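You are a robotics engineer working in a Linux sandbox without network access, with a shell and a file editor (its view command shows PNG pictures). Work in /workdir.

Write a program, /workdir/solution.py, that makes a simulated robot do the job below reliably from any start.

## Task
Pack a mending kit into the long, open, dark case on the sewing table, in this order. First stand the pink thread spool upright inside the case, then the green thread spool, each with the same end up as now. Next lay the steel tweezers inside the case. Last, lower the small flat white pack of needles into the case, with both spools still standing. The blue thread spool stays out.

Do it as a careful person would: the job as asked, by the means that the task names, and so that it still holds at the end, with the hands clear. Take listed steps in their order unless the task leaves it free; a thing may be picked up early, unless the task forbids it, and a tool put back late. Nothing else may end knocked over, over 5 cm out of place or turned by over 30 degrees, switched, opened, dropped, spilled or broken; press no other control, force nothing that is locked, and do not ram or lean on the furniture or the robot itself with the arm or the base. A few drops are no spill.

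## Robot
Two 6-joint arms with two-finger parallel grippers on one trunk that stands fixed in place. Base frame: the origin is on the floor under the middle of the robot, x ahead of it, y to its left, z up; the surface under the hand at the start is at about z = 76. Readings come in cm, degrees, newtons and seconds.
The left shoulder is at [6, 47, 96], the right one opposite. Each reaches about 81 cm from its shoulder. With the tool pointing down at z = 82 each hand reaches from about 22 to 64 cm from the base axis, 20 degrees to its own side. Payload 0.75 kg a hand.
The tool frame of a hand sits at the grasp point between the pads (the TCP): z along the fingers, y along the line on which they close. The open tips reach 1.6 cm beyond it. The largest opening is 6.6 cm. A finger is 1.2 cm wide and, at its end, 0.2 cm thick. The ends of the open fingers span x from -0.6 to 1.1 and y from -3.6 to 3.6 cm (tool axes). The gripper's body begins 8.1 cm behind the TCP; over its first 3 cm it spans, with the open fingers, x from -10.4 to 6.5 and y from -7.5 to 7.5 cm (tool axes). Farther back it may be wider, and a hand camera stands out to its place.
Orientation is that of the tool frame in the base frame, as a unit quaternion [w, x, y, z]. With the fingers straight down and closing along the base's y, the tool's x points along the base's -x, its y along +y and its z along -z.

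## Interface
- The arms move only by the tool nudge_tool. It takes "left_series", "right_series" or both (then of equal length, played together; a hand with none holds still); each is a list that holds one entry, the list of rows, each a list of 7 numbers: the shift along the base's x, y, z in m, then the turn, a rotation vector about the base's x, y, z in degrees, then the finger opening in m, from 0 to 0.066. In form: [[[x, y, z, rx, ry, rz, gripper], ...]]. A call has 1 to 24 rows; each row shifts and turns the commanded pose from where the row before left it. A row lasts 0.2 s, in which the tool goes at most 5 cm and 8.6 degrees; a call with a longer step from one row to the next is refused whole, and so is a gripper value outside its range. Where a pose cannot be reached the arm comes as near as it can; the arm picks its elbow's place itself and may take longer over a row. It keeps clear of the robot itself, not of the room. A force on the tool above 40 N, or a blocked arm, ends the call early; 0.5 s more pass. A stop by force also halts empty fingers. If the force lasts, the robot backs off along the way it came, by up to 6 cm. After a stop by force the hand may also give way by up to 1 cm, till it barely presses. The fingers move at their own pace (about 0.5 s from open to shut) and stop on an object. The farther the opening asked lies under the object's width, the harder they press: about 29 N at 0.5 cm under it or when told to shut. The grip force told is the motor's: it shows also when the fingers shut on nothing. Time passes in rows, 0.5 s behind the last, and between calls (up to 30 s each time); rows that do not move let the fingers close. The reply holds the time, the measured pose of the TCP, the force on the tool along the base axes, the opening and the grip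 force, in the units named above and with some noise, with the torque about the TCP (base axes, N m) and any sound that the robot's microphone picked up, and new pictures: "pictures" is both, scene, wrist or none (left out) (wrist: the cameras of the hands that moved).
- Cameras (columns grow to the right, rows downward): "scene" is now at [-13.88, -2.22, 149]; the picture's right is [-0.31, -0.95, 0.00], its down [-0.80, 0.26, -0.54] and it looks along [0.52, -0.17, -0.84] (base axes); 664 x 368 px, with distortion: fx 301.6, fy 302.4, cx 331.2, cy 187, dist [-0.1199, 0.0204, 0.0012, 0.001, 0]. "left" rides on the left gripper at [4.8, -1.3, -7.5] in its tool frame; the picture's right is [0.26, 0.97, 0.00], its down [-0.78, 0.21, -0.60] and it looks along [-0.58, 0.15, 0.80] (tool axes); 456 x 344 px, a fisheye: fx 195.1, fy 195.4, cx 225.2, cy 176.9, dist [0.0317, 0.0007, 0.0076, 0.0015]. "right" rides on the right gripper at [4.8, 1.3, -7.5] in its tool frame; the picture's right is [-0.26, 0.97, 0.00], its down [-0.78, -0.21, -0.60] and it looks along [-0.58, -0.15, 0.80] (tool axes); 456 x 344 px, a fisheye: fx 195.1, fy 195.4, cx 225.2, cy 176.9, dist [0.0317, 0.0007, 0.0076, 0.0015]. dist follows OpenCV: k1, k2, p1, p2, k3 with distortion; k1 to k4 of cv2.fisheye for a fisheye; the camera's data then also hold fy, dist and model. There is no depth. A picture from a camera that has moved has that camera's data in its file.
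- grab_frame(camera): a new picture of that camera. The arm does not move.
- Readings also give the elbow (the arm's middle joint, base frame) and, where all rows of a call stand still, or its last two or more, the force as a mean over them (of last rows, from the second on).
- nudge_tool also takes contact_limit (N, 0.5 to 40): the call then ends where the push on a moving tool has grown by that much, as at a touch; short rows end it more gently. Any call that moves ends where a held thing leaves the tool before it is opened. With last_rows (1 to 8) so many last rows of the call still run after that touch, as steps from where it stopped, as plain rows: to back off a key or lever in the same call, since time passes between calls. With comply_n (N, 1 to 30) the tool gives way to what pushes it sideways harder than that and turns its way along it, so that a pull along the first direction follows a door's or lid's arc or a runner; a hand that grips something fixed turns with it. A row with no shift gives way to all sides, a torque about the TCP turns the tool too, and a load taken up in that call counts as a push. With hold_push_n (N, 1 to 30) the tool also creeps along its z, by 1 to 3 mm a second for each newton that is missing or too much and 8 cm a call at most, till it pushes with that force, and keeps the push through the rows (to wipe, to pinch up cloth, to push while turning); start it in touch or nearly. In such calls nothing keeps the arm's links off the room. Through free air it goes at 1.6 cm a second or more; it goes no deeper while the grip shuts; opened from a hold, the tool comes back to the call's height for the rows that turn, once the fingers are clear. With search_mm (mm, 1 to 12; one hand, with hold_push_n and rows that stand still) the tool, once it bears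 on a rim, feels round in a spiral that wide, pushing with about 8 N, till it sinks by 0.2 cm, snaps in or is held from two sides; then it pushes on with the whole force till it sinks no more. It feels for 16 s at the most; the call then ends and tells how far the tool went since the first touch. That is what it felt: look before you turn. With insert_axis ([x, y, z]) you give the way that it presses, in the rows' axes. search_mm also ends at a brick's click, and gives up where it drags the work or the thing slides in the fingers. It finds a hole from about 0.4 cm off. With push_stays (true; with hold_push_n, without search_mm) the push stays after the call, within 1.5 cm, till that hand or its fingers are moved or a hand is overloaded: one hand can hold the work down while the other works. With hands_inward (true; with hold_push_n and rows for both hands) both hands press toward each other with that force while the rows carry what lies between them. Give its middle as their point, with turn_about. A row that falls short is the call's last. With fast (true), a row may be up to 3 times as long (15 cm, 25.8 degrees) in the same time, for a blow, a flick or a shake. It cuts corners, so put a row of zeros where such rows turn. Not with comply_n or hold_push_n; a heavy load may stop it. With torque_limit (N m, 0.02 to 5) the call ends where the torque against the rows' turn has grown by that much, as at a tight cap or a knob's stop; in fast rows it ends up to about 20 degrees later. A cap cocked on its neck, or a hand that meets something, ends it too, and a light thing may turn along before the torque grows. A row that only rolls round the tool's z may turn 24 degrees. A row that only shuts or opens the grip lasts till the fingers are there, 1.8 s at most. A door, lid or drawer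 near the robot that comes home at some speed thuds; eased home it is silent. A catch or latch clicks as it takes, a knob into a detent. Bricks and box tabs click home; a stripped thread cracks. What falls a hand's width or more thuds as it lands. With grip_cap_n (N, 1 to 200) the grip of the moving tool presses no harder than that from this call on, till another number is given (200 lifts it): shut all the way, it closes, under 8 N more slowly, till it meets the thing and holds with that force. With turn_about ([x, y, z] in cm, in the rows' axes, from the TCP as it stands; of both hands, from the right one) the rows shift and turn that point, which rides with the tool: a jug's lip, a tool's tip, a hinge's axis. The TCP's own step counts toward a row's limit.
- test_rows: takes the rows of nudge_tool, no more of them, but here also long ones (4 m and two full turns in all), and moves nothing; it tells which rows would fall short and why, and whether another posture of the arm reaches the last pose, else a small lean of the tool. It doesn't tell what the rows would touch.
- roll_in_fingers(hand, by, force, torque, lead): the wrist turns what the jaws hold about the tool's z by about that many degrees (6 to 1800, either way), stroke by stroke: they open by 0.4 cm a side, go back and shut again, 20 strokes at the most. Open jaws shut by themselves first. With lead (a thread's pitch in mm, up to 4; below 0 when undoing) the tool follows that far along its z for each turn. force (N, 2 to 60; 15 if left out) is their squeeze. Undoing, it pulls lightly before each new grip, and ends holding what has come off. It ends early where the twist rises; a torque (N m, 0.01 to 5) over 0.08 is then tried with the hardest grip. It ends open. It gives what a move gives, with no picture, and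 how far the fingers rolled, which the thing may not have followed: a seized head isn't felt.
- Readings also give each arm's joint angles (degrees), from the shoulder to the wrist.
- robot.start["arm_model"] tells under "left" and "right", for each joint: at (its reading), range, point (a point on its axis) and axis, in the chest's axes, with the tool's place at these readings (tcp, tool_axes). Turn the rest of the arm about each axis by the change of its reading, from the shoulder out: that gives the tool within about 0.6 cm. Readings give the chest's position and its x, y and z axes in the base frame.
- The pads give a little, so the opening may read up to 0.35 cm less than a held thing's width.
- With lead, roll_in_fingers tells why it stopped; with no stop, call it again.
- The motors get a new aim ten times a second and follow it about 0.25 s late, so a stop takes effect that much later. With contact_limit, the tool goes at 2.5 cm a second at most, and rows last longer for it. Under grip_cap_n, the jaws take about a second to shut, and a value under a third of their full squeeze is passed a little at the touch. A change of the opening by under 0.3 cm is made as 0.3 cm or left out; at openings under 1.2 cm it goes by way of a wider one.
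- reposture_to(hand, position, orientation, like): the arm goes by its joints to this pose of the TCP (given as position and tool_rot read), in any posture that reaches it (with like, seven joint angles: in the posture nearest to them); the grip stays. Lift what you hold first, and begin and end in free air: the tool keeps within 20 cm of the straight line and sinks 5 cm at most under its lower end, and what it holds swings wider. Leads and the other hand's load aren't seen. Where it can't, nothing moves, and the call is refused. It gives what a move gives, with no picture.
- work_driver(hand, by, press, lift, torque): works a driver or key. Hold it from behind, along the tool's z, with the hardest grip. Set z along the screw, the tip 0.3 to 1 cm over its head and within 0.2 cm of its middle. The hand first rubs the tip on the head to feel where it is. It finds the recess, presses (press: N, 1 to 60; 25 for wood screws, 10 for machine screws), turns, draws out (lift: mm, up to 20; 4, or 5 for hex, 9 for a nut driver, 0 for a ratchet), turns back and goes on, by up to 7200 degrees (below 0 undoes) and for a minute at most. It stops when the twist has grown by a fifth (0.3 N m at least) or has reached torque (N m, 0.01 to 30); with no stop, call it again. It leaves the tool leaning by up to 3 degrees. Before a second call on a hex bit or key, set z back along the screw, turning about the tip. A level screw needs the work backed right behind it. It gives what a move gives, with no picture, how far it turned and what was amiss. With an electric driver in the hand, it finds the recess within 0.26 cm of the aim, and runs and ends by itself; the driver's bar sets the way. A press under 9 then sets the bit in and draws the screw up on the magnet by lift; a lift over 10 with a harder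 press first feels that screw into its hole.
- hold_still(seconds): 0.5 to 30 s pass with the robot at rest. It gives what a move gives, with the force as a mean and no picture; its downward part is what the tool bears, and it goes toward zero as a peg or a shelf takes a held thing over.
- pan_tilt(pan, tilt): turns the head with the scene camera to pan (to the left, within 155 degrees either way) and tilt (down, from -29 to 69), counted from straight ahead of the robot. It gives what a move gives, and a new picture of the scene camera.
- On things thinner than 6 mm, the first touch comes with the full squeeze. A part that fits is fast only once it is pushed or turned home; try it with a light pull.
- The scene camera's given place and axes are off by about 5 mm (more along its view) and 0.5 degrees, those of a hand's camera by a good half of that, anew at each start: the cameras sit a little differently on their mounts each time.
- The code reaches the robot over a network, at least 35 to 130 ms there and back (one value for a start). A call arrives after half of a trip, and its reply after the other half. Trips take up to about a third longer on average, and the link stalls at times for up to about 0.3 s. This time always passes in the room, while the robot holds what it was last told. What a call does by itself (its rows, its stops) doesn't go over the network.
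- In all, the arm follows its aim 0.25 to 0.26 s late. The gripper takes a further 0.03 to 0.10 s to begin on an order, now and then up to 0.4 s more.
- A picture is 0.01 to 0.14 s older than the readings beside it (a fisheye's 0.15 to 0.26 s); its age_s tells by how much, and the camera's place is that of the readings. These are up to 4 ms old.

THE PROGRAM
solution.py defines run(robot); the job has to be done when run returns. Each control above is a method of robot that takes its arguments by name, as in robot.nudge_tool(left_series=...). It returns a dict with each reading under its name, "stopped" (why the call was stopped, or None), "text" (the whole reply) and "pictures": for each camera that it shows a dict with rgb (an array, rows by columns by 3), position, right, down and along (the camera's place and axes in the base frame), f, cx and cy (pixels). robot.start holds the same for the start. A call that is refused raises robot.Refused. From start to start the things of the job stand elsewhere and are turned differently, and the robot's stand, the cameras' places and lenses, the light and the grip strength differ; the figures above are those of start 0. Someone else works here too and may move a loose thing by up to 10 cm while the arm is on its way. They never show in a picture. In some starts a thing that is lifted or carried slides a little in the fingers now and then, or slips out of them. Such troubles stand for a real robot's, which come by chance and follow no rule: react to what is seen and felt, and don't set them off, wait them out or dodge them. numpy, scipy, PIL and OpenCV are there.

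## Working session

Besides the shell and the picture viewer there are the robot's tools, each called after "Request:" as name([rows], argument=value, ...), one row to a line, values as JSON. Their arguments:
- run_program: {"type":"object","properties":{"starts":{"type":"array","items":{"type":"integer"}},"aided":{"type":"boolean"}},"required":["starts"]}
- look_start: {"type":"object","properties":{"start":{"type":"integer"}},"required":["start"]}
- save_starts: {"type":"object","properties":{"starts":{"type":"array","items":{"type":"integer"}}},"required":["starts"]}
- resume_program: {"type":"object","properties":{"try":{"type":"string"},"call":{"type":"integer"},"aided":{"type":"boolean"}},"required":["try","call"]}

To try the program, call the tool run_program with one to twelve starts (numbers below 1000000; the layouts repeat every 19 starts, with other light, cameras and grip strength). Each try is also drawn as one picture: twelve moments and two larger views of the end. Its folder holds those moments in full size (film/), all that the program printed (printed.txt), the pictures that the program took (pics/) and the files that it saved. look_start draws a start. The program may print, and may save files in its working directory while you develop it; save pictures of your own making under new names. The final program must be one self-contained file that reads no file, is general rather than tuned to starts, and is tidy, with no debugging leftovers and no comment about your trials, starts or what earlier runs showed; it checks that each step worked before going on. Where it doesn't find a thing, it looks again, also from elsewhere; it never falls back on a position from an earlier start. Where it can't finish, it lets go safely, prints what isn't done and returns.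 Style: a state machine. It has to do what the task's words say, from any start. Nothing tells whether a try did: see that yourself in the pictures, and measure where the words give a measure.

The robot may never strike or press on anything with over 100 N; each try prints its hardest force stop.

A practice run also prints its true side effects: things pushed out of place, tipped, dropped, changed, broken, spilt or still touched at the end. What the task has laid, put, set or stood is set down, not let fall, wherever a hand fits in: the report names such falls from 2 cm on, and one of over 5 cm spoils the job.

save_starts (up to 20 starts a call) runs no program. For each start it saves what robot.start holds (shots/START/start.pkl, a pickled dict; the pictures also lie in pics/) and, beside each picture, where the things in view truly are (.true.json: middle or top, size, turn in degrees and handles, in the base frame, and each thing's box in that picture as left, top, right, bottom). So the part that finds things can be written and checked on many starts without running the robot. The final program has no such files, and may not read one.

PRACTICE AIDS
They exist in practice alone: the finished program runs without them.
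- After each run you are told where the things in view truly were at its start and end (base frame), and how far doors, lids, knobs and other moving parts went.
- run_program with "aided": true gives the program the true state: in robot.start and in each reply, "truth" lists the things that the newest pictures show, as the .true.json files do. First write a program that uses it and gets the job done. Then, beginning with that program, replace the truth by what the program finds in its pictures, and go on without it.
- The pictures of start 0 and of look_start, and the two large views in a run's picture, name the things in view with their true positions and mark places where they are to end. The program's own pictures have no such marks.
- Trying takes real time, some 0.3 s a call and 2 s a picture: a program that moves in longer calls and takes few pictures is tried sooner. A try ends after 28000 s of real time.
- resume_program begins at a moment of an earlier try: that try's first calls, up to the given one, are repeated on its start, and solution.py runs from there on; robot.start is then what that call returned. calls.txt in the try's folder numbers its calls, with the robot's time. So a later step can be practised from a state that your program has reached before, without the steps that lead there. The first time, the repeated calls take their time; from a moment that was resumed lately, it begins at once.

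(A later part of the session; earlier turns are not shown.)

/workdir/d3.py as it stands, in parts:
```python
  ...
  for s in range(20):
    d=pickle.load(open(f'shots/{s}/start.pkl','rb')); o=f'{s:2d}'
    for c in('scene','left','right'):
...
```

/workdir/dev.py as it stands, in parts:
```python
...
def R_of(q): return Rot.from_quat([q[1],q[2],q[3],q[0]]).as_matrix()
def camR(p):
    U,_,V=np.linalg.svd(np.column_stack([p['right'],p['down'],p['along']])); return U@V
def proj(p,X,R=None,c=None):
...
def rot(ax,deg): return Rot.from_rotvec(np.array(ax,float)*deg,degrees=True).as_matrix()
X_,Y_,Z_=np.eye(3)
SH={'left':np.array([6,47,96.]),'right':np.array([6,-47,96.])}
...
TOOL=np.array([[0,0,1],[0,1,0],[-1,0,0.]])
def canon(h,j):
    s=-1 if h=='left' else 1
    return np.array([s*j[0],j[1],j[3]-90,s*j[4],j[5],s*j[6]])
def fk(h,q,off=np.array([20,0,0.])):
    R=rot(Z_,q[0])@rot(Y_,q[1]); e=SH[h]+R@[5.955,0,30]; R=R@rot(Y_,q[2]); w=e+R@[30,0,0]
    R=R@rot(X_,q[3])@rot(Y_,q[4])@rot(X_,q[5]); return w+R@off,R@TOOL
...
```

View /workdir/v/a.png

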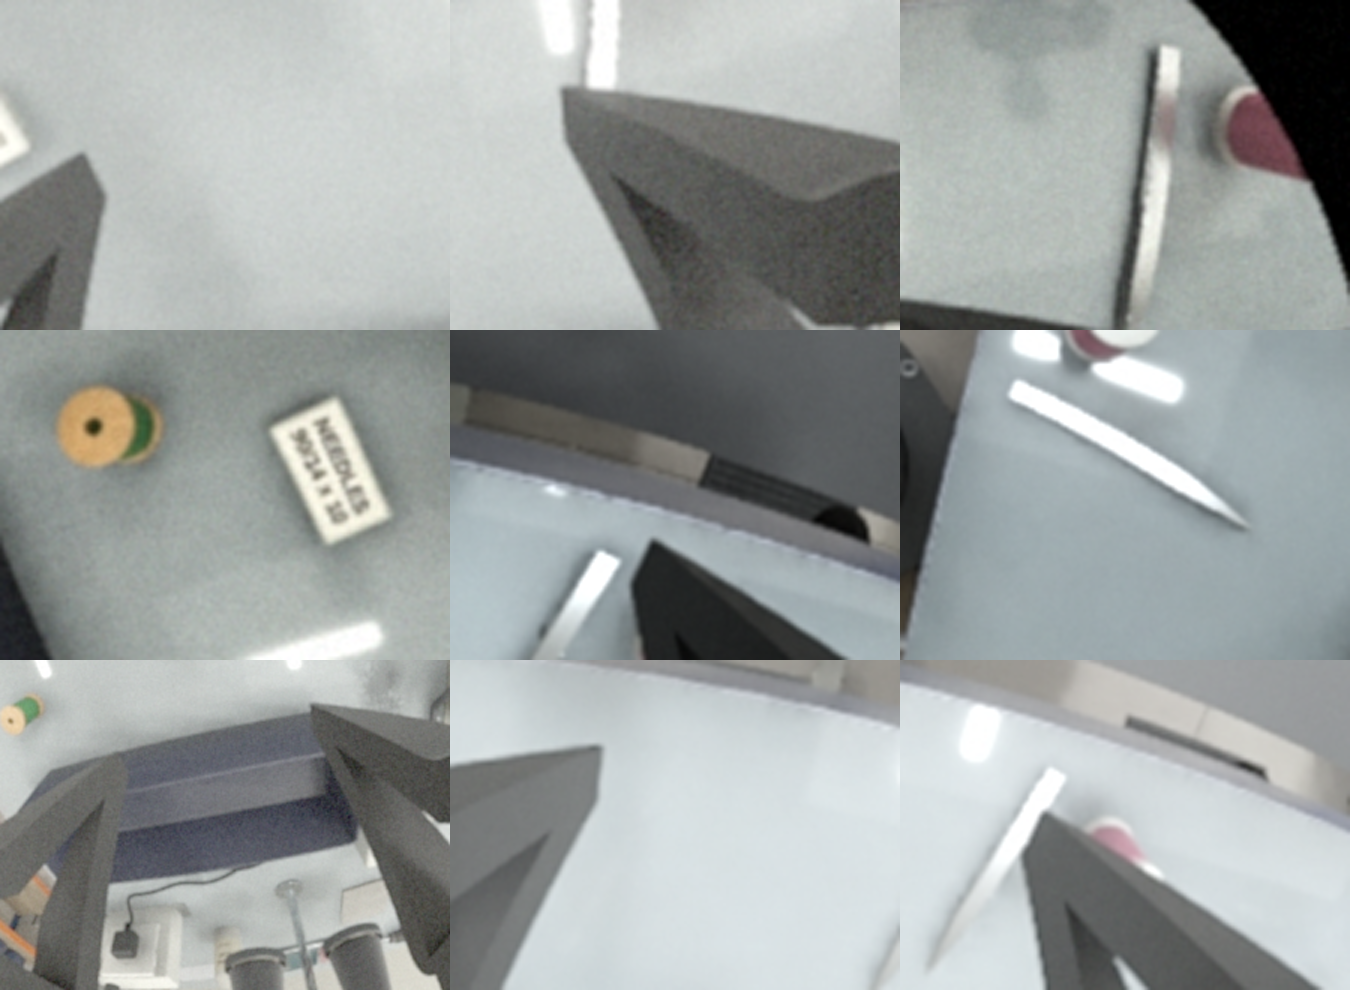

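```bash
cd /workdir
cat >> dev.py <<'E'
def ik(h,p,R):
    F=R@TOOL.T; w=p-20*F[:,0]-SH[h]; q0=np.arctan2(w[1],w[0]); r=np.hypot(w[0],w[1]); d=np.hypot(r,w[2]); a=np.hypot(5.955,30)
    if d>59.3: return None
    A=np.arccos((a*a+d*d-900)/(2*a*d)); B=np.arccos((a*a+900-d*d)/(60*a)); be=np.arctan2(5.955,30)
    q1=np.pi/2-np.arctan2(w[2],r)-A-be; q2=np.pi/2-B+be
    q=np.degrees([q0,q1,q2]); M=(rot(Z_,q[0])@rot(Y_,q[1]+q[2])).T@F
    return np.r_[q,Rot.from_matrix(M).as_euler('XYX',degrees=True)]
E
cat > solution.py <<'E'
import sys; sys.path.insert(0,'/workdir')
from dev import *
DOWN=np.diag([-1.,1,-1])
def run(robot):
    log=[]
    s=robot.start; rng=np.random.default_rng(int(s['left_position'][0]*100))
    cmd={h:[np.array(s[h+'_position']),R_of(s[h+'_tool_rot'])] for h in('left','right')}
    def go(h,p,R,tag,pic=None,n=None,extra=0,g=6.6,**k):
        p0,R0=cmd[h]; d=np.array(p)-p0; w=Rot.from_matrix(R@R0.T).as_rotvec(degrees=True)
        n=n or int(max(1,np.ceil(np.linalg.norm(d)/3),np.ceil(np.linalg.norm(w)/8.3)))
        rows=([[*(d/n/100),*(w/n),g/100]]*n+[[0,0,0,0,0,0,g/100]]*extra)[:24]
        if pic:k['pictures']=pic
        r=robot.nudge_tool(**{h+'_series':[rows]},**k); cmd[h]=[np.array(p,float),R]
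        if 'short' in r['text']: print(tag,h,p,'SHORT')
        log.append((tag,h,np.array(p),R,r)); return r
    log.append(('start',None,None,None,s))
    case=[t for t in s['truth'] if t['name'].startswith('black case')][0]; c=np.array(case['centre'])
    go('left',[24,36,116],DOWN,'park')
    for h in('right','left'):
        sg=1 if h=='left' else -1
        if h=='left':
            go('right',[22,-30,112],DOWN,'park'); go(h,[28,6,112],DOWN,'via')
        P=[27,3 if h=='left' else -12,93]
        for g in (6.6,4.5,3,1.5,0): go(h,P,DOWN,'fing','wrist',extra=3,g=g)
        k=0
        while k<14:
            P=np.array([c[0]+rng.uniform(-20,3),c[1]+rng.uniform(-14,8),rng.uniform(91,100)])
            R=rot(np.r_[rng.normal(0,7,2),0],1)@rot(Z_,rng.uniform(-80,80))@DOWN
            if P[0]<26 or P[1]>6 or ik(h,P,R) is None or ik(h,P+[0,0,4],R) is None: continue
            q=ik(h,P,R)
            if q[4]>120 or abs(q[5])>150: continue
            k+=1
            go(h,P,R,'cal','wrist',extra=2)
            if k%4==0:
                go(h,P+[0,0,3],R,'up','wrist',extra=2); go(h,P,R,'dn','wrist',extra=2)
        go(h,[28,sg*5,105],DOWN,'via')
    go('left',[24,36,116],DOWN,'park',extra=2)
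    log.append(('scene',None,None,None,robot.pan_tilt(pan=0,tilt=50)))
    pickle.dump(log,open('log.pkl','wb'))
E
python3 -c "
from dev import *
q=np.array([50,20,-10,10,70,30.]); p,R=fk('right',q); print(ik('right',p,R))"
```

```text
[ 50.  20. -10.  10.  70.  30.]
```

Request:
run_program(starts=[7,17], aided=true)

```text
start 7: the program ran to its end; ended at 119 s after 57 calls; force stops 0; side effects: none; picture: runs/004_start7/film.png
truly, at the start (base frame, cm): thread spool middle [26.6, 14.9, 78.1], turned 85.0 degrees; eyelet case top [45.7, -2.4, 76.4], turned -90.0 degrees; thread spool middle [23.4, -22.8, 78.1], turned -34.0 degrees; tweezers middle [23.3, 5.6, 76.4], turned 83.0 degrees; black case of eyelet boxes middle [45.7, -2.4, 80.3], turned -90.0 degrees; sealed pack of machine needles middle [29.0, -4.8, 76.4], turned 88.0 degrees; handwheel middle [43.0, 22.3, 93.5], turned to 0.0 degrees (shut 0.0, open 360.0); thread spool middle [51.0, -28.0, 78.1], turned -90.0 degrees; tack key middle [45.6, 33.7, 102.5], slid to -0.0 (shut 0.0, open 0.3); reverse lever middle [35.1, 34.7, 89.2], turned to -0.0 degrees (shut 0.0, open 22.0); seam key middle [45.6, 37.5, 102.5], slid to -0.0 (shut 0.0, open 0.3); switch box plug middle [68.7, -21.0, 84.0], turned -90.0 degrees; table drawer middle [38.6, -11.0, 66.3], slid to 0.0 (shut 0.0, open 25.0); main switch middle [59.5, 17.0, 82.6], turned to 180.0 degrees (shut 0.0, open 180.0); stitch length dial middle [35.9, 43.8, 89.2], turned to 90.0 degrees (shut 0.0, open 180.0); thread cone middle [71.5, -3.5, 92.9], turned -90.0 degrees
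truly, at the end (base frame, cm): thread spool middle [26.6, 14.9, 78.1], turned 85.0 degrees; thread spool middle [23.4, -22.8, 78.1], turned -34.0 degrees; tweezers middle [23.3, 5.6, 76.4], turned 83.0 degrees; black case of eyelet boxes middle [45.7, -2.4, 80.3], turned -90.0 degrees; sealed pack of machine needles middle [29.0, -4.8, 76.4], turned 88.0 degrees; seam key middle [45.6, 37.5, 102.5], slid to -0.0 (shut 0.0, open 0.3); tack key middle [45.6, 33.7, 102.5], slid to -0.0 (shut 0.0, open 0.3); lamp key middle [45.6, 29.8, 102.5], slid to -0.0 (shut 0.0, open 0.3); winder latch middle [43.3, 43.8, 100.3], turned to 0.0 degrees (shut 0.0, open 48.0); winder spindle middle [45.0, 47.5, 99.6], turned to 0.0 degrees (shut 0.0, open 360.0); reverse lever middle [35.1, 34.7, 89.2], turned to -0.0 degrees (shut 0.0, open 22.0); stitch length dial middle [35.9, 43.8, 89.2], turned to 90.0 degrees (shut 0.0, open 180.0); handwheel middle [43.0, 22.3, 93.5], turned to 0.0 degrees (shut 0.0, open 360.0); pre-tension nut middle [36.3, 62.5, 98.0], turned to 135.0 degrees (shut 0.0, open 270.0); foot pressure screw middle [44.8, 66.3, 101.9], turned to 135.0 degrees (shut 0.0, open 270.0); thread spool middle [51.0, -28.0, 78.1], turned -90.0 degrees
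truly, parts that move: handwheel turns from 0 (shut) to 360 (open) degrees: 0 at the start, 0 to 0 on the way, 0 at the end; tack key slides from 0 (shut) to 3 (open) mm: -0 at the start, -0 to -0 on the way, -0 at the end; reverse lever turns from 0 (shut) to 22 (open) degrees: -0 at the start, -0 to -0 on the way, -0 at the end; seam key slides from 0 (shut) to 3 (open) mm: -0 at the start, -0 to -0 on the way, -0 at the end; table drawer slides from 0 (shut) to 250 (open) mm: 0 at the start, 0 to 0 on the way, 0 at the end; main switch turns from 0 (shut) to 180 (open) degrees: 180 at the start, 180 to 180 on the way, 180 at the end; stitch length dial turns from 0 (shut) to 180 (open) degrees: 90 at the start, 90 to 90 on the way, 90 at the end; pre-tension nut turns from 0 (shut) to 270 (open) degrees: 135 at the start, 135 to 135 on the way, 135 at the end

start 17: the program ran to its end; ended at 120 s after 57 calls; force stops 0; side effects: none; picture: runs/004_start17/film.png
truly, at the start (base frame, cm): thread spool middle [29.2, 1.9, 78.1], turned -1.0 degrees; eyelet case top [43.4, 0.0, 76.4], turned 89.0 degrees; thread spool middle [29.5, -18.2, 78.1], turned -58.0 degrees; tweezers middle [25.3, 15.7, 76.4], turned 39.0 degrees; black case of eyelet boxes middle [43.4, 0.0, 80.3], turned 89.0 degrees; sealed pack of machine needles middle [32.3, -6.8, 76.4], turned -83.0 degrees; handwheel middle [43.0, 22.3, 93.5], turned to 0.0 degrees (shut 0.0, open 360.0); lamp key middle [45.6, 29.8, 102.5], slid to -0.0 (shut 0.0, open 0.3); tack key middle [45.6, 33.7, 102.5], slid to -0.0 (shut 0.0, open 0.3); reverse lever middle [35.1, 34.7, 89.2], turned to -0.0 degrees (shut 0.0, open 22.0); seam key middle [45.6, 37.5, 102.5], slid to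 -0.0 (shut 0.0, open 0.3); winder latch middle [43.3, 43.8, 100.3], turned to 0.0 degrees (shut 0.0, open 48.0); stitch length dial middle [35.9, 43.8, 89.2], turned to 90.0 degrees (shut 0.0, open 180.0); thread spool middle [48.3, -28.0, 78.1], turned -90.0 degrees; main switch middle [59.5, 17.0, 82.6], turned to 180.0 degrees (shut 0.0, open 180.0); table drawer middle [38.6, -11.0, 66.3], slid to 0.0 (shut 0.0, open 25.0)
truly, at the end (base frame, cm): thread spool middle [29.2, 1.9, 78.1], turned -1.0 degrees; thread spool middle [29.5, -18.2, 78.1], turned -58.0 degrees; tweezers middle [25.3, 15.7, 76.4], turned 39.0 degrees; black case of eyelet boxes middle [43.4, 0.0, 80.3], turned 89.0 degrees; sealed pack of machine needles middle [32.3, -6.8, 76.4], turned -83.0 degrees; seam key middle [45.6, 37.5, 102.5], slid to -0.0 (shut 0.0, open 0.3); tack key middle [45.6, 33.7, 102.5], slid to -0.0 (shut 0.0, open 0.3); lamp key middle [45.6, 29.8, 102.5], slid to -0.0 (shut 0.0, open 0.3); winder latch middle [43.3, 43.8, 100.3], turned to 0.0 degrees (shut 0.0, open 48.0); winder spindle middle [45.0, 47.5, 99.6], turned to 0.0 degrees (shut 0.0, open 360.0); reverse lever middle [35.1, 34.7, 89.2], turned to -0.0 degrees (shut 0.0, open 22.0); stitch length dial middle [35.9, 43.8, 89.2], turned to 90.0 degrees (shut 0.0, open 180.0); handwheel middle [43.0, 22.3, 93.5], turned to 0.0 degrees (shut 0.0, open 360.0); pre-tension nut middle [36.3, 62.5, 98.0], turned to 135.0 degrees (shut 0.0, open 270.0); thread spool middle [48.3, -28.0, 78.1], turned -90.0 degrees
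truly, parts that move: handwheel turns from 0 (shut) to 360 (open) degrees: 0 at the start, 0 to 0 on the way, 0 at the end; lamp key slides from 0 (shut) to 3 (open) mm: -0 at the start, -0 to -0 on the way, -0 at the end; tack key slides from 0 (shut) to 3 (open) mm: -0 at the start, -0 to -0 on the way, -0 at the end; reverse lever turns from 0 (shut) to 22 (open) degrees: -0 at the start, -0 to -0 on the way, -0 at the end; seam key slides from 0 (shut) to 3 (open) mm: -0 at the start, -0 to -0 on the way, -0 at the end; winder latch turns from 0 (shut) to 48 (open) degrees: 0 at the start, 0 to 0 on the way, 0 at the end; stitch length dial turns from 0 (shut) to 180 (open) degrees: 90 at the start, 90 to 90 on the way, 90 at the end; main switch turns from 0 (shut) to 180 (open) degrees: 180 at the start, 180 to 180 on the way, 180 at the end
```

```bash
cd /workdir; grep -c SHORT runs/004_*/printed.txt; cat >> dev.py <<'E'
def toolcam(r,h):
    p=r['pictures'][h]; R=R_of(r[h+'_tool_rot']); return R.T@camR(p),R.T@(p['position']-np.array(r[h+'_position']))
E
cat > d5.py <<'E'
from dev import *
np.set_printoptions(precision=3,suppress=True,linewidth=160)
log=pickle.load(open('runs/004_start7/log.pkl','rb'))
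F=[l for l in log if l[0]=='fing']
ims=[]
def finger(sg,w):
    x0=0.25+0.25*sg
    V=np.array([[x0-.6,0,1.6],[x0+.6,0,1.6],[x0-.6,.2,1.6],[x0+.6,.2,1.6],[3.2,0,-5.5],[-2.7,0,-5.5],[3.2,2.7,-5.5],[-2.7,2.7,-5.5],[3.0,2.7,-4]])
    V[:,1]=sg*(V[:,1]+w/2); return V
for i in (0,2,4,5,7,9):
    tag,h,p,R,r=F[i]; pic=r['pictures'][h]; Rc,c=toolcam(r,h); w=r[h+'_opening']
    if i in(0,5): print(Rc,c)
    print(w,end=' ')
    im=(255*(pic['rgb'][:,:,::-1]/255.)**.5).astype(np.uint8)
    for sg in(1,-1):
        V=finger(sg,w)
        for a,b in[(0,1),(1,4),(0,5),(3,8),(8,6),(4,6),(4,5)]:
            cv2.polylines(im,[np.round(proj(pic,np.linspace(V[a],V[b],10),Rc,c)).astype(np.int32)],False,(0,255,0))
    ims.append(im)
cv2.imwrite('v/a.png',np.vstack([np.hstack(ims[i:i+3]) for i in (0,3)]))
E
python3 d5.py
```

```text
runs/004_start17/printed.txt:0
runs/004_start7/printed.txt:0
[[-0.256 -0.775 -0.578]
 [ 0.967 -0.205 -0.155]
 [ 0.002 -0.598  0.801]] [ 4.82   1.269 -7.449]
6.6 3.0 0.0 [[ 0.256 -0.775 -0.577]
 [ 0.967  0.206  0.152]
 [ 0.001 -0.597  0.802]] [ 4.82  -1.38  -7.483]
6.6 3.0 0.0 
```

View /workdir/v/a.png

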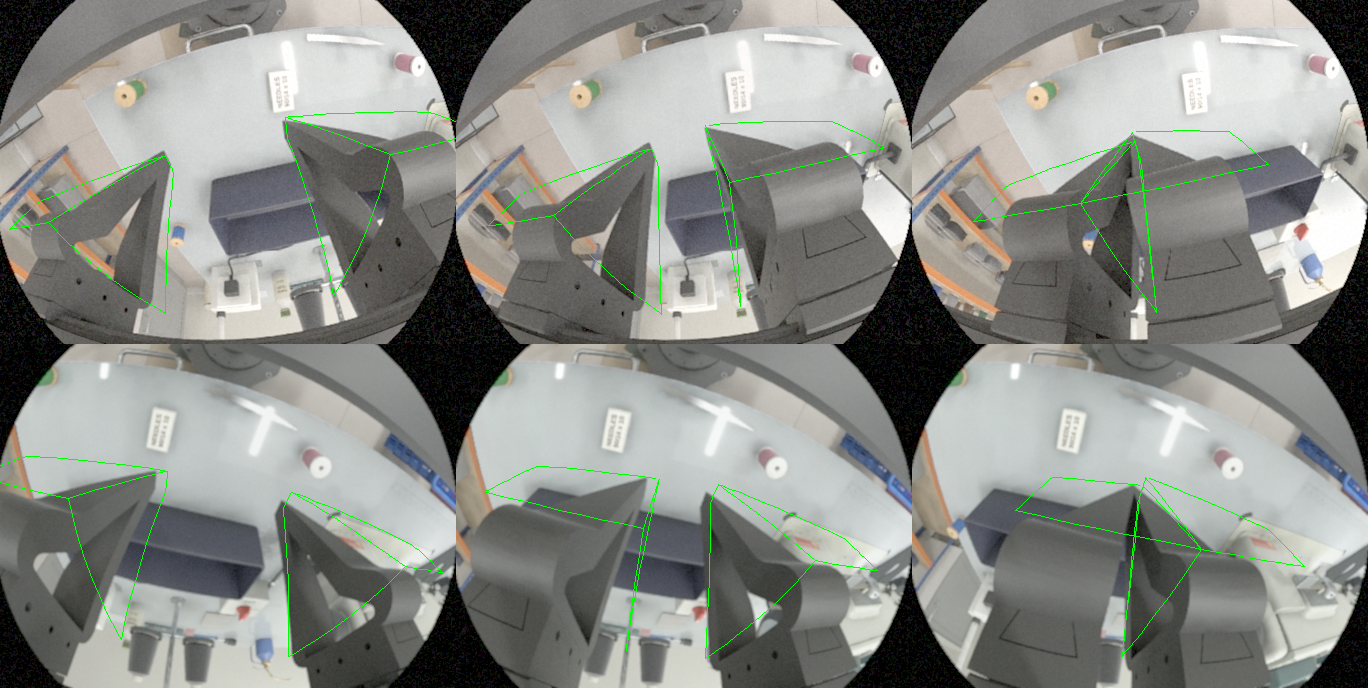

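```bash
cd /workdir; cat >> dev.py <<'E'
def sample(img,uv):
    uv=uv.astype(np.float32); sh=uv.shape[:-1]; u=uv.reshape(-1,1,2) if uv.ndim!=3 else uv
    o=cv2.remap(img,u[...,0],u[...,1],cv2.INTER_LINEAR,borderMode=cv2.BORDER_REPLICATE); return o.reshape(sh+img.shape[2:])
def search(g,uv,n,reach,dark=None):
    s=np.arange(-reach-3,reach+3.01,0.5); P=sample(g,uv[:,None]+s[None,:,None]*n[:,None])
    G=P[:,8:-4]-P[:,4:-8]; s=s[6:-6]; ins=P[:,:-12]; out=P[:,12:]
    S=G*(ins<dark if dark else 1)*np.exp(-0.5*(s/reach)**2)
    k=np.clip(S.argmax(1),1,len(s)-2); i=np.arange(len(k)); a,b,c=G[i,k-1],G[i,k],G[i,k+1]
    off=s[k]+0.5*np.clip(0.5*(a-c)/np.minimum(a-2*b+c,-1e-6),-1,1)
    return off,b*(S.max(1)>0),ins[i,k],out[i,k]
def grey(pic,s=0.7): return cv2.GaussianBlur(pic['rgb'].astype(np.float32).mean(2),(0,0),s)
E
cat > d6.py <<'E'
from dev import *
from scipy.optimize import least_squares
np.set_printoptions(precision=3,suppress=True,linewidth=160)
D=[];nc=0
for s in range(20):
    d=pickle.load(open(f'shots/{s}/start.pkl','rb'))
    for h in('left','right'): D.append((nc,d,h)); nc+=1
for s in(7,17):
    log=pickle.load(open(f'runs/004_start{s}/log.pkl','rb'))
    for tag,h,p,R,r in log:
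        if tag=='fing' and r[h+'_opening']>1 or tag=='cal' and len(D)%2: D.append((2*s+(h=='right'),r,h))
        elif tag=='cal' and np.random.rand()<.4: D.append((2*s+(h=='right'),r,h))
def pts(m,w):
    xa,xb,za,zb,xc,xe,ye,t,y0=m
    P=[];T=[];I=[]
    for sg in(1,-1):
        f=lambda x,y,z:np.array([x,sg*(y+y0+w/2),z])
        for a,b,ts in((f(xa,0,za),f(xb,0,zb),np.linspace(.25,.75,5)),(f(xb,0,zb),f(xc,0,-5.5),np.linspace(.05,.6,12)),(f(xa,t,za),f(xe,ye,-3),np.linspace(.05,.7,12))):
            P+=[a+(b-a)*u for u in ts]; T+=[b-a]*len(ts); I+=[f(0.3,0.8,-1.5)]*len(ts)
    return np.array(P),np.array(T),np.array(I)
m=np.array([1.1,-0.1,1.6,1.6,-2.5,2.0,2.2,0.2,0]); C=np.zeros((nc,6))
for reach in(12,8,5,3,2,2):
    M=[]
    for ci,r,h in D:
        pic=r['pictures'][h]; Rc,c=toolcam(r,h); Rc=rot(C[ci,3:],1)@Rc; w=r[h+'_opening']; P,T,I=pts(m,w)
        uv=proj(pic,P,Rc,c+C[ci,:3]); t=proj(pic,P+T*1e-3,Rc,c+C[ci,:3])-uv; n=t[:,::-1]*[1,-1]; n/=np.linalg.norm(n,axis=1)[:,None]
        n*=np.sign(np.sum(n*(uv-proj(pic,I,Rc,c+C[ci,:3])),1))[:,None]
        off,st,i_,o_=search(grey(pic),uv,n,reach,70); ok=(st>20)&(o_>2*i_)
        M.append((ci,pic,*toolcam(r,h),w,uv+off[:,None]*n,n,ok))
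    def res(m,C,MM):
        return np.concatenate([(np.sum((proj(pic,pts(m,w)[0],rot(C[ci,3:],1)@Rc,c+C[ci,:3])-uv)*n,1))[ok] for ci,pic,Rc,c,w,uv,n,ok in MM])
    def f(x):
        m=x[:9]; C=x[9:].reshape(-1,6); return np.r_[res(m,C,M),(C[:,:3]/0.2).ravel(),(C[:,3:]/0.2).ravel(),(m[2]-1.6)*1,(m[7]-.2)*5,m[8]*5]
    x=np.r_[m,C.ravel()]
    for it in range(2):
        r0=f(x); J=np.zeros((len(r0),len(x))); own=np.r_[np.concatenate([[a[0]]*a[-1].sum() for a in M]),np.repeat(np.arange(nc),3),np.repeat(np.arange(nc),3),-1,-1,-1].astype(int)
        for k in range(9): y=x.copy(); y[k]+=1e-3; J[:,k]=(f(y)-r0)/1e-3
        for k in range(6):
            y=x.copy(); y[9+k::6]+=1e-3; dd=(f(y)-r0)/1e-3; ii=np.where(own>=0)[0]; J[ii,9+k+6*own[ii]]=dd[ii]
        w=1/np.sqrt(1+(r0/max(.5,reach/4))**2); w[-6*nc-3:]=1
        x-=np.linalg.lstsq(J*w[:,None],r0*w,rcond=None)[0]
    m=x[:9]; C=x[9:].reshape(-1,6); print(reach,m,np.median(abs(res(m,C,M))),C.mean(0),C.std(0))
print(C[[14,15,34,35]]); print(np.mean([toolcam(r,h)[1]*[1,1 if h=='right' else -1,1] for c,r,h in D[:40]],0),np.std([toolcam(r,h)[1]*[1,1 if h=='right' else -1,1] for c,r,h in D[:40]],0))
print([a[-1].sum() for a in M[:40]])
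pickle.dump((m,C),open('fing.pkl','wb'))
E
time python3 d6.py
```

```text
12 [ 0.795 -0.166  1.915  1.762 -1.609  1.811  2.202  0.131  0.074] 0.4847447484139985 [ 0.    -0.025  0.022 -0.023  0.002 -0.033] [0.235 0.152 0.278 0.32  0.19  0.393]
8 [ 0.832 -0.148  1.726  1.71  -1.574  1.83   2.049  0.141  0.061] 0.37607348447764555 [ 0.    -0.019 -0.003 -0.03  -0.001 -0.025] [0.253 0.188 0.308 0.276 0.079 0.227]
5 [ 0.845 -0.134  1.665  1.659 -1.554  1.838  1.988  0.145  0.047] 0.30680189955450904 [ 0.    -0.011 -0.002 -0.025 -0.001 -0.012] [0.251 0.191 0.298 0.209 0.068 0.137]
3 [ 0.853 -0.121  1.629  1.628 -1.569  1.827  2.032  0.16   0.037] 0.27021645311556 [ 0.    -0.005 -0.002 -0.018 -0.001 -0.006] [0.249 0.187 0.292 0.134 0.059 0.103]
2 [ 0.859 -0.109  1.604  1.602 -1.583  1.814  2.077  0.175  0.03 ] 0.2562008971462033 [ 0.    -0.002 -0.001 -0.011 -0.    -0.006] [0.247 0.183 0.278 0.089 0.051 0.084]
2 [ 0.86  -0.105  1.599  1.596 -1.589  1.807  2.101  0.182  0.029] 0.2538299185686228 [ 0.    -0.001 -0.    -0.01  -0.    -0.005] [0.245 0.182 0.273 0.079 0.051 0.082]
[[ 0.22   0.509  0.259 -0.099  0.206  0.089]
 [ 0.089  0.046 -0.37  -0.193 -0.022  0.134]
 [-0.608 -0.12   0.13   0.213 -0.088 -0.092]
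 [-0.38  -0.088  0.34  -0.178 -0.13  -0.284]]
[ 4.805  1.271 -7.455] [0.075 0.067 0.019]
[np.int64(32), np.int64(46), np.int64(39), np.int64(34), np.int64(55), np.int64(57), np.int64(45), np.int64(33), np.int64(32), np.int64(46), np.int64(35), np.int64(50), np.int64(30), np.int64(43), np.int64(29), np.int64(35), np.int64(46), np.int64(51), np.int64(47), np.int64(48), np.int64(46), np.int64(50), np.int64(18), np.int64(38), np.int64(45), np.int64(30), np.int64(30), np.int64(45), np.int64(51), np.int64(47), np.int64(32), np.int64(33), np.int64(38), np.int64(34), np.int64(28), np.int64(36), np.int64(46), np.int64(41), np.int64(36), np.int64(39)]
real	0m7.950s
user	0m9.210s
sys	0m0.346s
```

```bash
cd /workdir
cat > trk.py <<'E'
from dev import *
from scipy.optimize import least_squares
m_,C_=pickle.load(open('fing.pkl','rb'))
HULL=np.array([[.9,0,1.6],[-.1,0,1.6],[.9,.2,1.6],[-1.7,0,-5.5],[1.9,2.2,-3],[3.2,0,-4.6],[3.2,2.8,-4.6],[3.3,2.8,-6],[-1.7,2.8,-5.5],[2.8,0,-8],[2.8,2.8,-8],[-1.7,0,-8]])
def fmask(pic,Rc,c,w):
    H,W=pic['rgb'].shape[:2]; m=np.zeros((H,W),np.uint8)
    for sg in(1,-1):
        V=HULL.copy(); V[:,1]=sg*(V[:,1]+w/2)
        for a in range(len(V)):
            for b in range(a):
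                cv2.fillConvexPoly(m,cv2.convexHull(np.round(proj(pic,np.r_[np.linspace(V[a],V[b],6),V.mean(0)[None]],Rc,c)).astype(np.int32)),1)
    yy,xx=np.mgrid[:H,:W]; m[np.hypot(xx-pic['cx'],yy-pic['cy'])>222]=1; m[315:]=1; m[:2]=1
    return cv2.dilate(m,np.ones((9,9),np.uint8))
def box_sil(cen,yaw,size,cam,step=1.0,top_only=False):
    R=rot(Z_,yaw); h=np.array(size)/2; l=(cam-cen)@R; P=[];T=[];N=[]
    for ax in range(3):
        a,b=(ax+1)%3,(ax+2)%3
        for sa in(-1,1):
            for sb in(-1,1):
                fa,fb=l[a]*sa>h[a],l[b]*sb>h[b]
                if top_only:
                    if not((a==2 and sa==1) or (b==2 and sb==1)) or (fa and fb): continue
                elif fa==fb: continue
                n=max(2,int(2*h[ax]/step)); p=np.zeros((n,3)); p[:,ax]=np.linspace(-.85,.85,n)*h[ax]; p[:,a]=sa*h[a]; p[:,b]=sb*h[b]
                P+=list(p); T+=[np.eye(3)[ax]]*n; N+=[np.eye(3)[a]*sa+np.eye(3)[b]*sb]*n
    P=np.array(P); return P@R.T+cen,np.array(T)@R.T,(P*0.9)@R.T+cen
def disc(cen,r=1.4,n=16):
    a=np.arange(n)*2*np.pi/n; u=np.c_[np.cos(a),np.sin(a),0*a]; return cen+r*u,np.cross(Z_,u),cen+0*u
def hidden(P,cam,cen,yaw,size):
    R=rot(Z_,yaw); o=(cam-cen)@R; d=(P-cam)@R; h=np.array(size)/2; d=np.where(abs(d)<1e-9,1e-9,d)
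    t1,t2=(-h-o)/d,(h-o)/d; lo=np.minimum(t1,t2).max(1); hi=np.maximum(t1,t2).min(1); return (lo<hi)&(lo<1)&(hi>0)
def track(r,h,truth,mount,x0=None,draw=False,reaches=(20,14,9,5,3,2,2)):
    pic=r['pictures'][h]; Rc,c=toolcam(r,h); Rc=rot(mount[3:],1)@Rc; c=c+mount[:3]
    Rt=R_of(r[h+'_tool_rot']); pt=np.array(r[h+'_position']); mask=fmask(pic,Rc,c,r[h+'_opening'])
    def pose(x): R=rot(x[:3],1)@Rt; return R@Rc,pt+x[3:]+R@c
    f=cv2.GaussianBlur(pic['rgb'].astype(np.float32),(0,0),0.7); g=f.mean(2)
    wood=-(f[...,0]-f[...,2])/(g+20)*120
    case=[t for t in truth if t['name'].startswith('black case')][0]
    sp=sorted([t for t in truth if t['name']=='thread spool'],key=lambda t:-t['centre'][1]); pack=[t for t in truth if 'pack' in t['name']][0]
    x=np.zeros(6) if x0 is None else x0.copy()
    for reach in reaches:
        R,cam=pose(x); E=[(box_sil(case['centre'],case['yaw'],case['size'],cam,0.8),g,75,25,0)]
        if reach<10:
            E+=[(disc(np.array(t['centre'])+[0,0,2.15]),wood,-25,20,1) for t in sp[1:]]+[(disc(np.array(sp[0]['centre'])+[0,0,2.15]),-g,-170,12,1)]
            E+=[(box_sil(pack['centre'],pack['yaw'],pack['size'],cam,0.7,True),-g,-150,15,1)]
        PP=[];UV=[];NN=[]
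        for (P,T,I),img,dark,mins,occ in E:
            uv=proj(pic,P,R,cam); t=proj(pic,P+T*1e-3,R,cam)-uv; n=t[:,::-1]*[1,-1]; n/=np.linalg.norm(n,axis=1)[:,None]
            n*=np.sign(np.sum(n*(uv-proj(pic,I,R,cam)),1))[:,None]
            off,st,i_,o_=search(img,uv,n,reach,dark); e=uv+off[:,None]*n
            ok=(st>mins)&(sample(mask.astype(np.float32),e)<.01)&(e[:,0]>2)&(e[:,0]<453)&~hidden(P,cam,np.array([-5,0,80]),0,[44,130,7])
            if occ: ok&=~hidden(P,cam,case['centre'],case['yaw'],np.array(case['size'])+.6)
            PP.append(P[ok]);UV.append(e[ok]);NN.append(n[ok])
        cnt=[len(p) for p in PP]; P,UV,N=map(np.concatenate,(PP,UV,NN))
        def res(x): return np.r_[np.sum((proj(pic,P,*pose(x))-UV)*N,1)/max(.5,reach/4),x[:3]/4,x[3:]/1.2]
        s=least_squares(res,x,loss='cauchy'); x=s.x
    sd=np.sqrt(np.diag(np.linalg.inv(s.jac.T@s.jac))); rr=res(x)[:-6]*.5
    im=None
    if draw:
        im=pic['rgb'][:,:,::-1].copy(); im[mask>0]//=2
        for (P_,T,I),*_ in E:
            for u in proj(pic,P_,*pose(x)): cv2.circle(im,tuple(int(round(a)) for a in u),1,(0,255,0),-1)
    return x,sd,np.median(abs(rr)) if len(rr) else 9,cnt,im
if __name__=='__main__':
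    np.set_printoptions(precision=1,suppress=True,linewidth=170,sign=' ')
    out=[];ims=[]
    for s,run in((7,'004_start7'),(17,'004_start17'),(4,'003_start4')):
        log=pickle.load(open(f'runs/{run}/log.pkl','rb')); truth=log[0][4]['truth']
        for tag,h,p,R,r in log:
            if tag in('cal','up','dn'):
                x,sd,e,cnt,im=track(r,h,truth,C_[2*s+(h=='right')],draw=True); q=canon(h,r[h+'_joint angles'])
                out.append((s,tag,h,p,R,{k:v for k,v in r.items() if k!='pictures'},x,sd,e,cnt)); ims.append(im)
                if s==7: print(s,tag[:2],h[0],np.round(q).astype(int),x[:3],x[3:],'sd',sd[:3].max().round(1),sd[3:].max().round(2),'%.2f'%e,cnt)
    pickle.dump(out,open('trk.pkl','wb'))
    cv2.imwrite('v/a.png',np.vstack([np.hstack(ims[i:i+9:3]) for i in (0,20)]))
E
time python3 trk.py
```

```text
7 ca r [ 52  32 -31  -6  84 130] [ 0.3 -0.2 -0.1] [-0.  -0.1  0.4] sd 0.5 0.18 0.24 [71, 0, 16, 0, 11]
7 ca r [ 63  30 -16 -10  74   5] [ 0.1 -2.8 -0.4] [-0.8  0.3 -0.1] sd 0.4 0.1 0.18 [101, 0, 10, 0, 6]
7 ca r [ 45  42 -42  -8 100 102] [-0.5  0.4  0. ] [ 0.2  0.1  0.3] sd 0.2 0.07 0.23 [41, 7, 16, 0, 0]
7 ca r [ 42  41 -32  -9  84  85] [-0.9 -0.6 -0.3] [ 0.   0.2  0.2] sd 0.5 0.07 0.18 [38, 0, 11, 0, 0]
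7 up r [ 42  41 -36  -9  89  84] [-0.  -1.1 -0.1] [-0.1  0.   0.2] sd 0.5 0.09 0.14 [41, 0, 16, 0, 0]
7 dn r [ 42  40 -32  -9  84  84] [ 0. -1.  0.] [-0.   0.   0.2] sd 0.4 0.06 0.14 [40, 0, 16, 0, 0]
7 ca r [ 47  40 -36  -3  95 104] [-0.9  0.  -0.1] [ 0.1  0.2  0.3] sd 0.2 0.07 0.23 [41, 9, 13, 0, 8]
7 ca r [ 52  40 -30  -8  81 -15] [ 0.6 -0.7 -0.1] [ 0.1  0.1  0.2] sd 0.3 0.09 0.17 [63, 0, 0, 0, 11]
7 ca r [ 61  22 -12   2  80  71] [-0.2 -0.6 -0.1] [ 0.1  0.1  0.2] sd 0.2 0.07 0.30 [62, 16, 16, 13, 18]
7 ca r [ 38  35 -32  -2  86   3] [-0.1 -1.4 -0.4] [-0.1  0.1  0.2] sd 0.7 0.17 0.09 [46, 0, 16, 0, 1]
7 up r [ 38  35 -38  -2  92   3] [-0.1 -1.5 -0.3] [-0.2  0.1  0.2] sd 0.7 0.21 0.10 [47, 0, 16, 0, 2]
7 dn r [ 38  35 -33  -2  87   3] [-0.1 -1.6 -0.3] [-0.2  0.1  0.2] sd 0.7 0.16 0.08 [50, 0, 16, 0, 1]
7 ca r [ 54  30 -22   9  82  14] [ 0.5 -1.9 -0.1] [-0.6  0.   0.1] sd 0.5 0.16 0.35 [95, 0, 16, 0, 15]
7 ca r [ 57  17   7 -12  69 130] [ 1.3 -1.   0.6] [-0.4 -0.6  0.1] sd 0.6 0.15 0.09 [25, 8, 0, 0, 0]
7 ca r [60  8  6 -4 72 36] [ 1.9 -2.   1.9] [-0.6 -0.6 -0. ] sd 0.3 0.12 0.28 [64, 14, 0, 0, 7]
7 ca r [ 60  43 -40   3  87   5] [ 0.3 -1.6 -0.2] [-0.6  0.   0.3] sd 0.5 0.11 0.12 [90, 0, 0, 0, 11]
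7 up r [ 60  44 -47   3  93   5] [ 1.  -2.1  0. ] [-0.7 -0.2  0.2] sd 0.4 0.12 0.19 [100, 0, 0, 0, 15]
7 dn r [ 60  44 -41   3  88   5] [ 0.3 -1.5 -0.2] [-0.6  0.1  0.4] sd 0.5 0.11 0.12 [89, 0, 0, 0, 11]
7 ca r [ 65  37 -30  -6  77  46] [ 0.4 -0.9 -0.3] [-0.4  0.1  0.4] sd 0.2 0.08 0.14 [79, 0, 0, 11, 8]
7 ca r [54 21 -6  4 66 33] [-0.4 -1.8 -1.1] [-0.6  0.2  0.2] sd 0.2 0.08 0.28 [66, 0, 0, 16, 15]
7 ca l [ -60   28  -16    1   75 -112] [ 1.3 -3.   1.9] [-0.5 -0.3  0. ] sd 0.7 0.2 0.12 [65, 0, 0, 0, 8]
7 ca l [-52  34 -31  -6  87 -80] [-0.1 -2.3  2.1] [-0.1  0.7 -0.5] sd 0.4 0.14 0.31 [39, 0, 0, 16, 2]
7 ca l [ -61   41  -43    2  101 -129] [-0.1 -1.2  3.1] [ 0.6  0.6 -0.3] sd 0.7 0.24 0.14 [16, 0, 0, 16, 9]
7 ca l [-60  40 -36  -1  93 -70] [ 1.8 -3.4  2.1] [-0.5 -0.3  0. ] sd 0.3 0.09 0.18 [69, 0, 0, 14, 10]
7 up l [-60  40 -42  -1  99 -70] [ 1.9 -3.8  2.4] [-0.7 -0.4  0. ] sd 0.4 0.13 0.23 [81, 0, 0, 16, 14]
7 dn l [-59  40 -36  -1  93 -70] [ 1.8 -3.7  2.1] [-0.6 -0.3 -0. ] sd 0.2 0.09 0.17 [70, 0, 0, 13, 10]
7 ca l [ -47   43  -40   -4   83 -100] [ 2.6 -2.4  2.3] [ 0.  -0.3 -0. ] sd 0.2 0.07 0.13 [50, 0, 0, 16, 0]
7 ca l [-63  30 -18   3  82 -62] [-0.5 -2.6  2.4] [ 0.2  0.3 -0. ] sd 0.4 0.14 0.47 [59, 0, 0, 16, 11]
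7 ca l [-58  36 -39  11  85 -44] [ 2.8 -3.7  3. ] [-0.8 -1.3  0.5] sd 0.5 0.24 0.27 [72, 0, 0, 0, 0]
7 ca l [ -67   33  -22    3   80 -129] [ 2.8 -1.2  3.1] [ 0.8 -0.7 -0.5] sd 0.4 0.11 0.16 [34, 0, 0, 16, 18]
7 up l [ -67   32  -26    3   85 -129] [ 2.4 -0.9  3. ] [ 0.8 -0.7 -0.4] sd 0.4 0.14 0.23 [40, 0, 0, 16, 18]
7 dn l [ -67   32  -22    3   80 -129] [ 0.3 -1.3  1.5] [ 0.3 -0.1  0. ] sd 0.5 0.16 0.25 [39, 0, 0, 16, 18]
7 ca l [ -64   32  -17    2   80 -126] [ 2.6 -1.6  2.6] [ 0.6 -0.4 -0.4] sd 0.9 0.31 0.12 [20, 0, 0, 16, 3]
7 ca l [ -61   30  -28    3   85 -121] [ 1.  -3.8  2.2] [-0.8 -0.3  0. ] sd 0.7 0.26 0.11 [64, 0, 0, 0, 12]
7 ca l [-64  21  -6   1  70 -65] [-0.3 -1.9  2.2] [ 0.2  0.2 -0. ] sd 0.6 0.2 0.70 [64, 0, 0, 16, 11]
7 ca l [-62  21 -11   3  71 -58] [ 1.2 -2.6  1.9] [-0.6 -0.4  0.4] sd 0.3 0.11 0.13 [79, 0, 0, 9, 8]
7 up l [-62  21 -16   3  76 -58] [ 1.3 -2.9  2.2] [-0.7 -0.4  0.4] sd 0.3 0.13 0.18 [87, 0, 0, 9, 9]
7 dn l [-61  21 -12   3  71 -58] [ 1.2 -2.6  1.9] [-0.6 -0.4  0.4] sd 0.3 0.11 0.15 [82, 0, 0, 10, 9]
7 ca l [-64  34 -29   1  77 -31] [ 1.5 -2.8  2.5] [-0.6 -0.5  0.1] sd 0.2 0.08 0.38 [99, 13, 7, 6, 10]
7 ca l [ -68   31  -21   19   82 -146] [ 0.5 -3.2  1.9] [-0.4 -0.5  0.5] sd 0.9 0.28 0.12 [51, 0, 0, 0, 9]
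real	0m12.350s
user	0m11.482s
sys	0m0.411s
```

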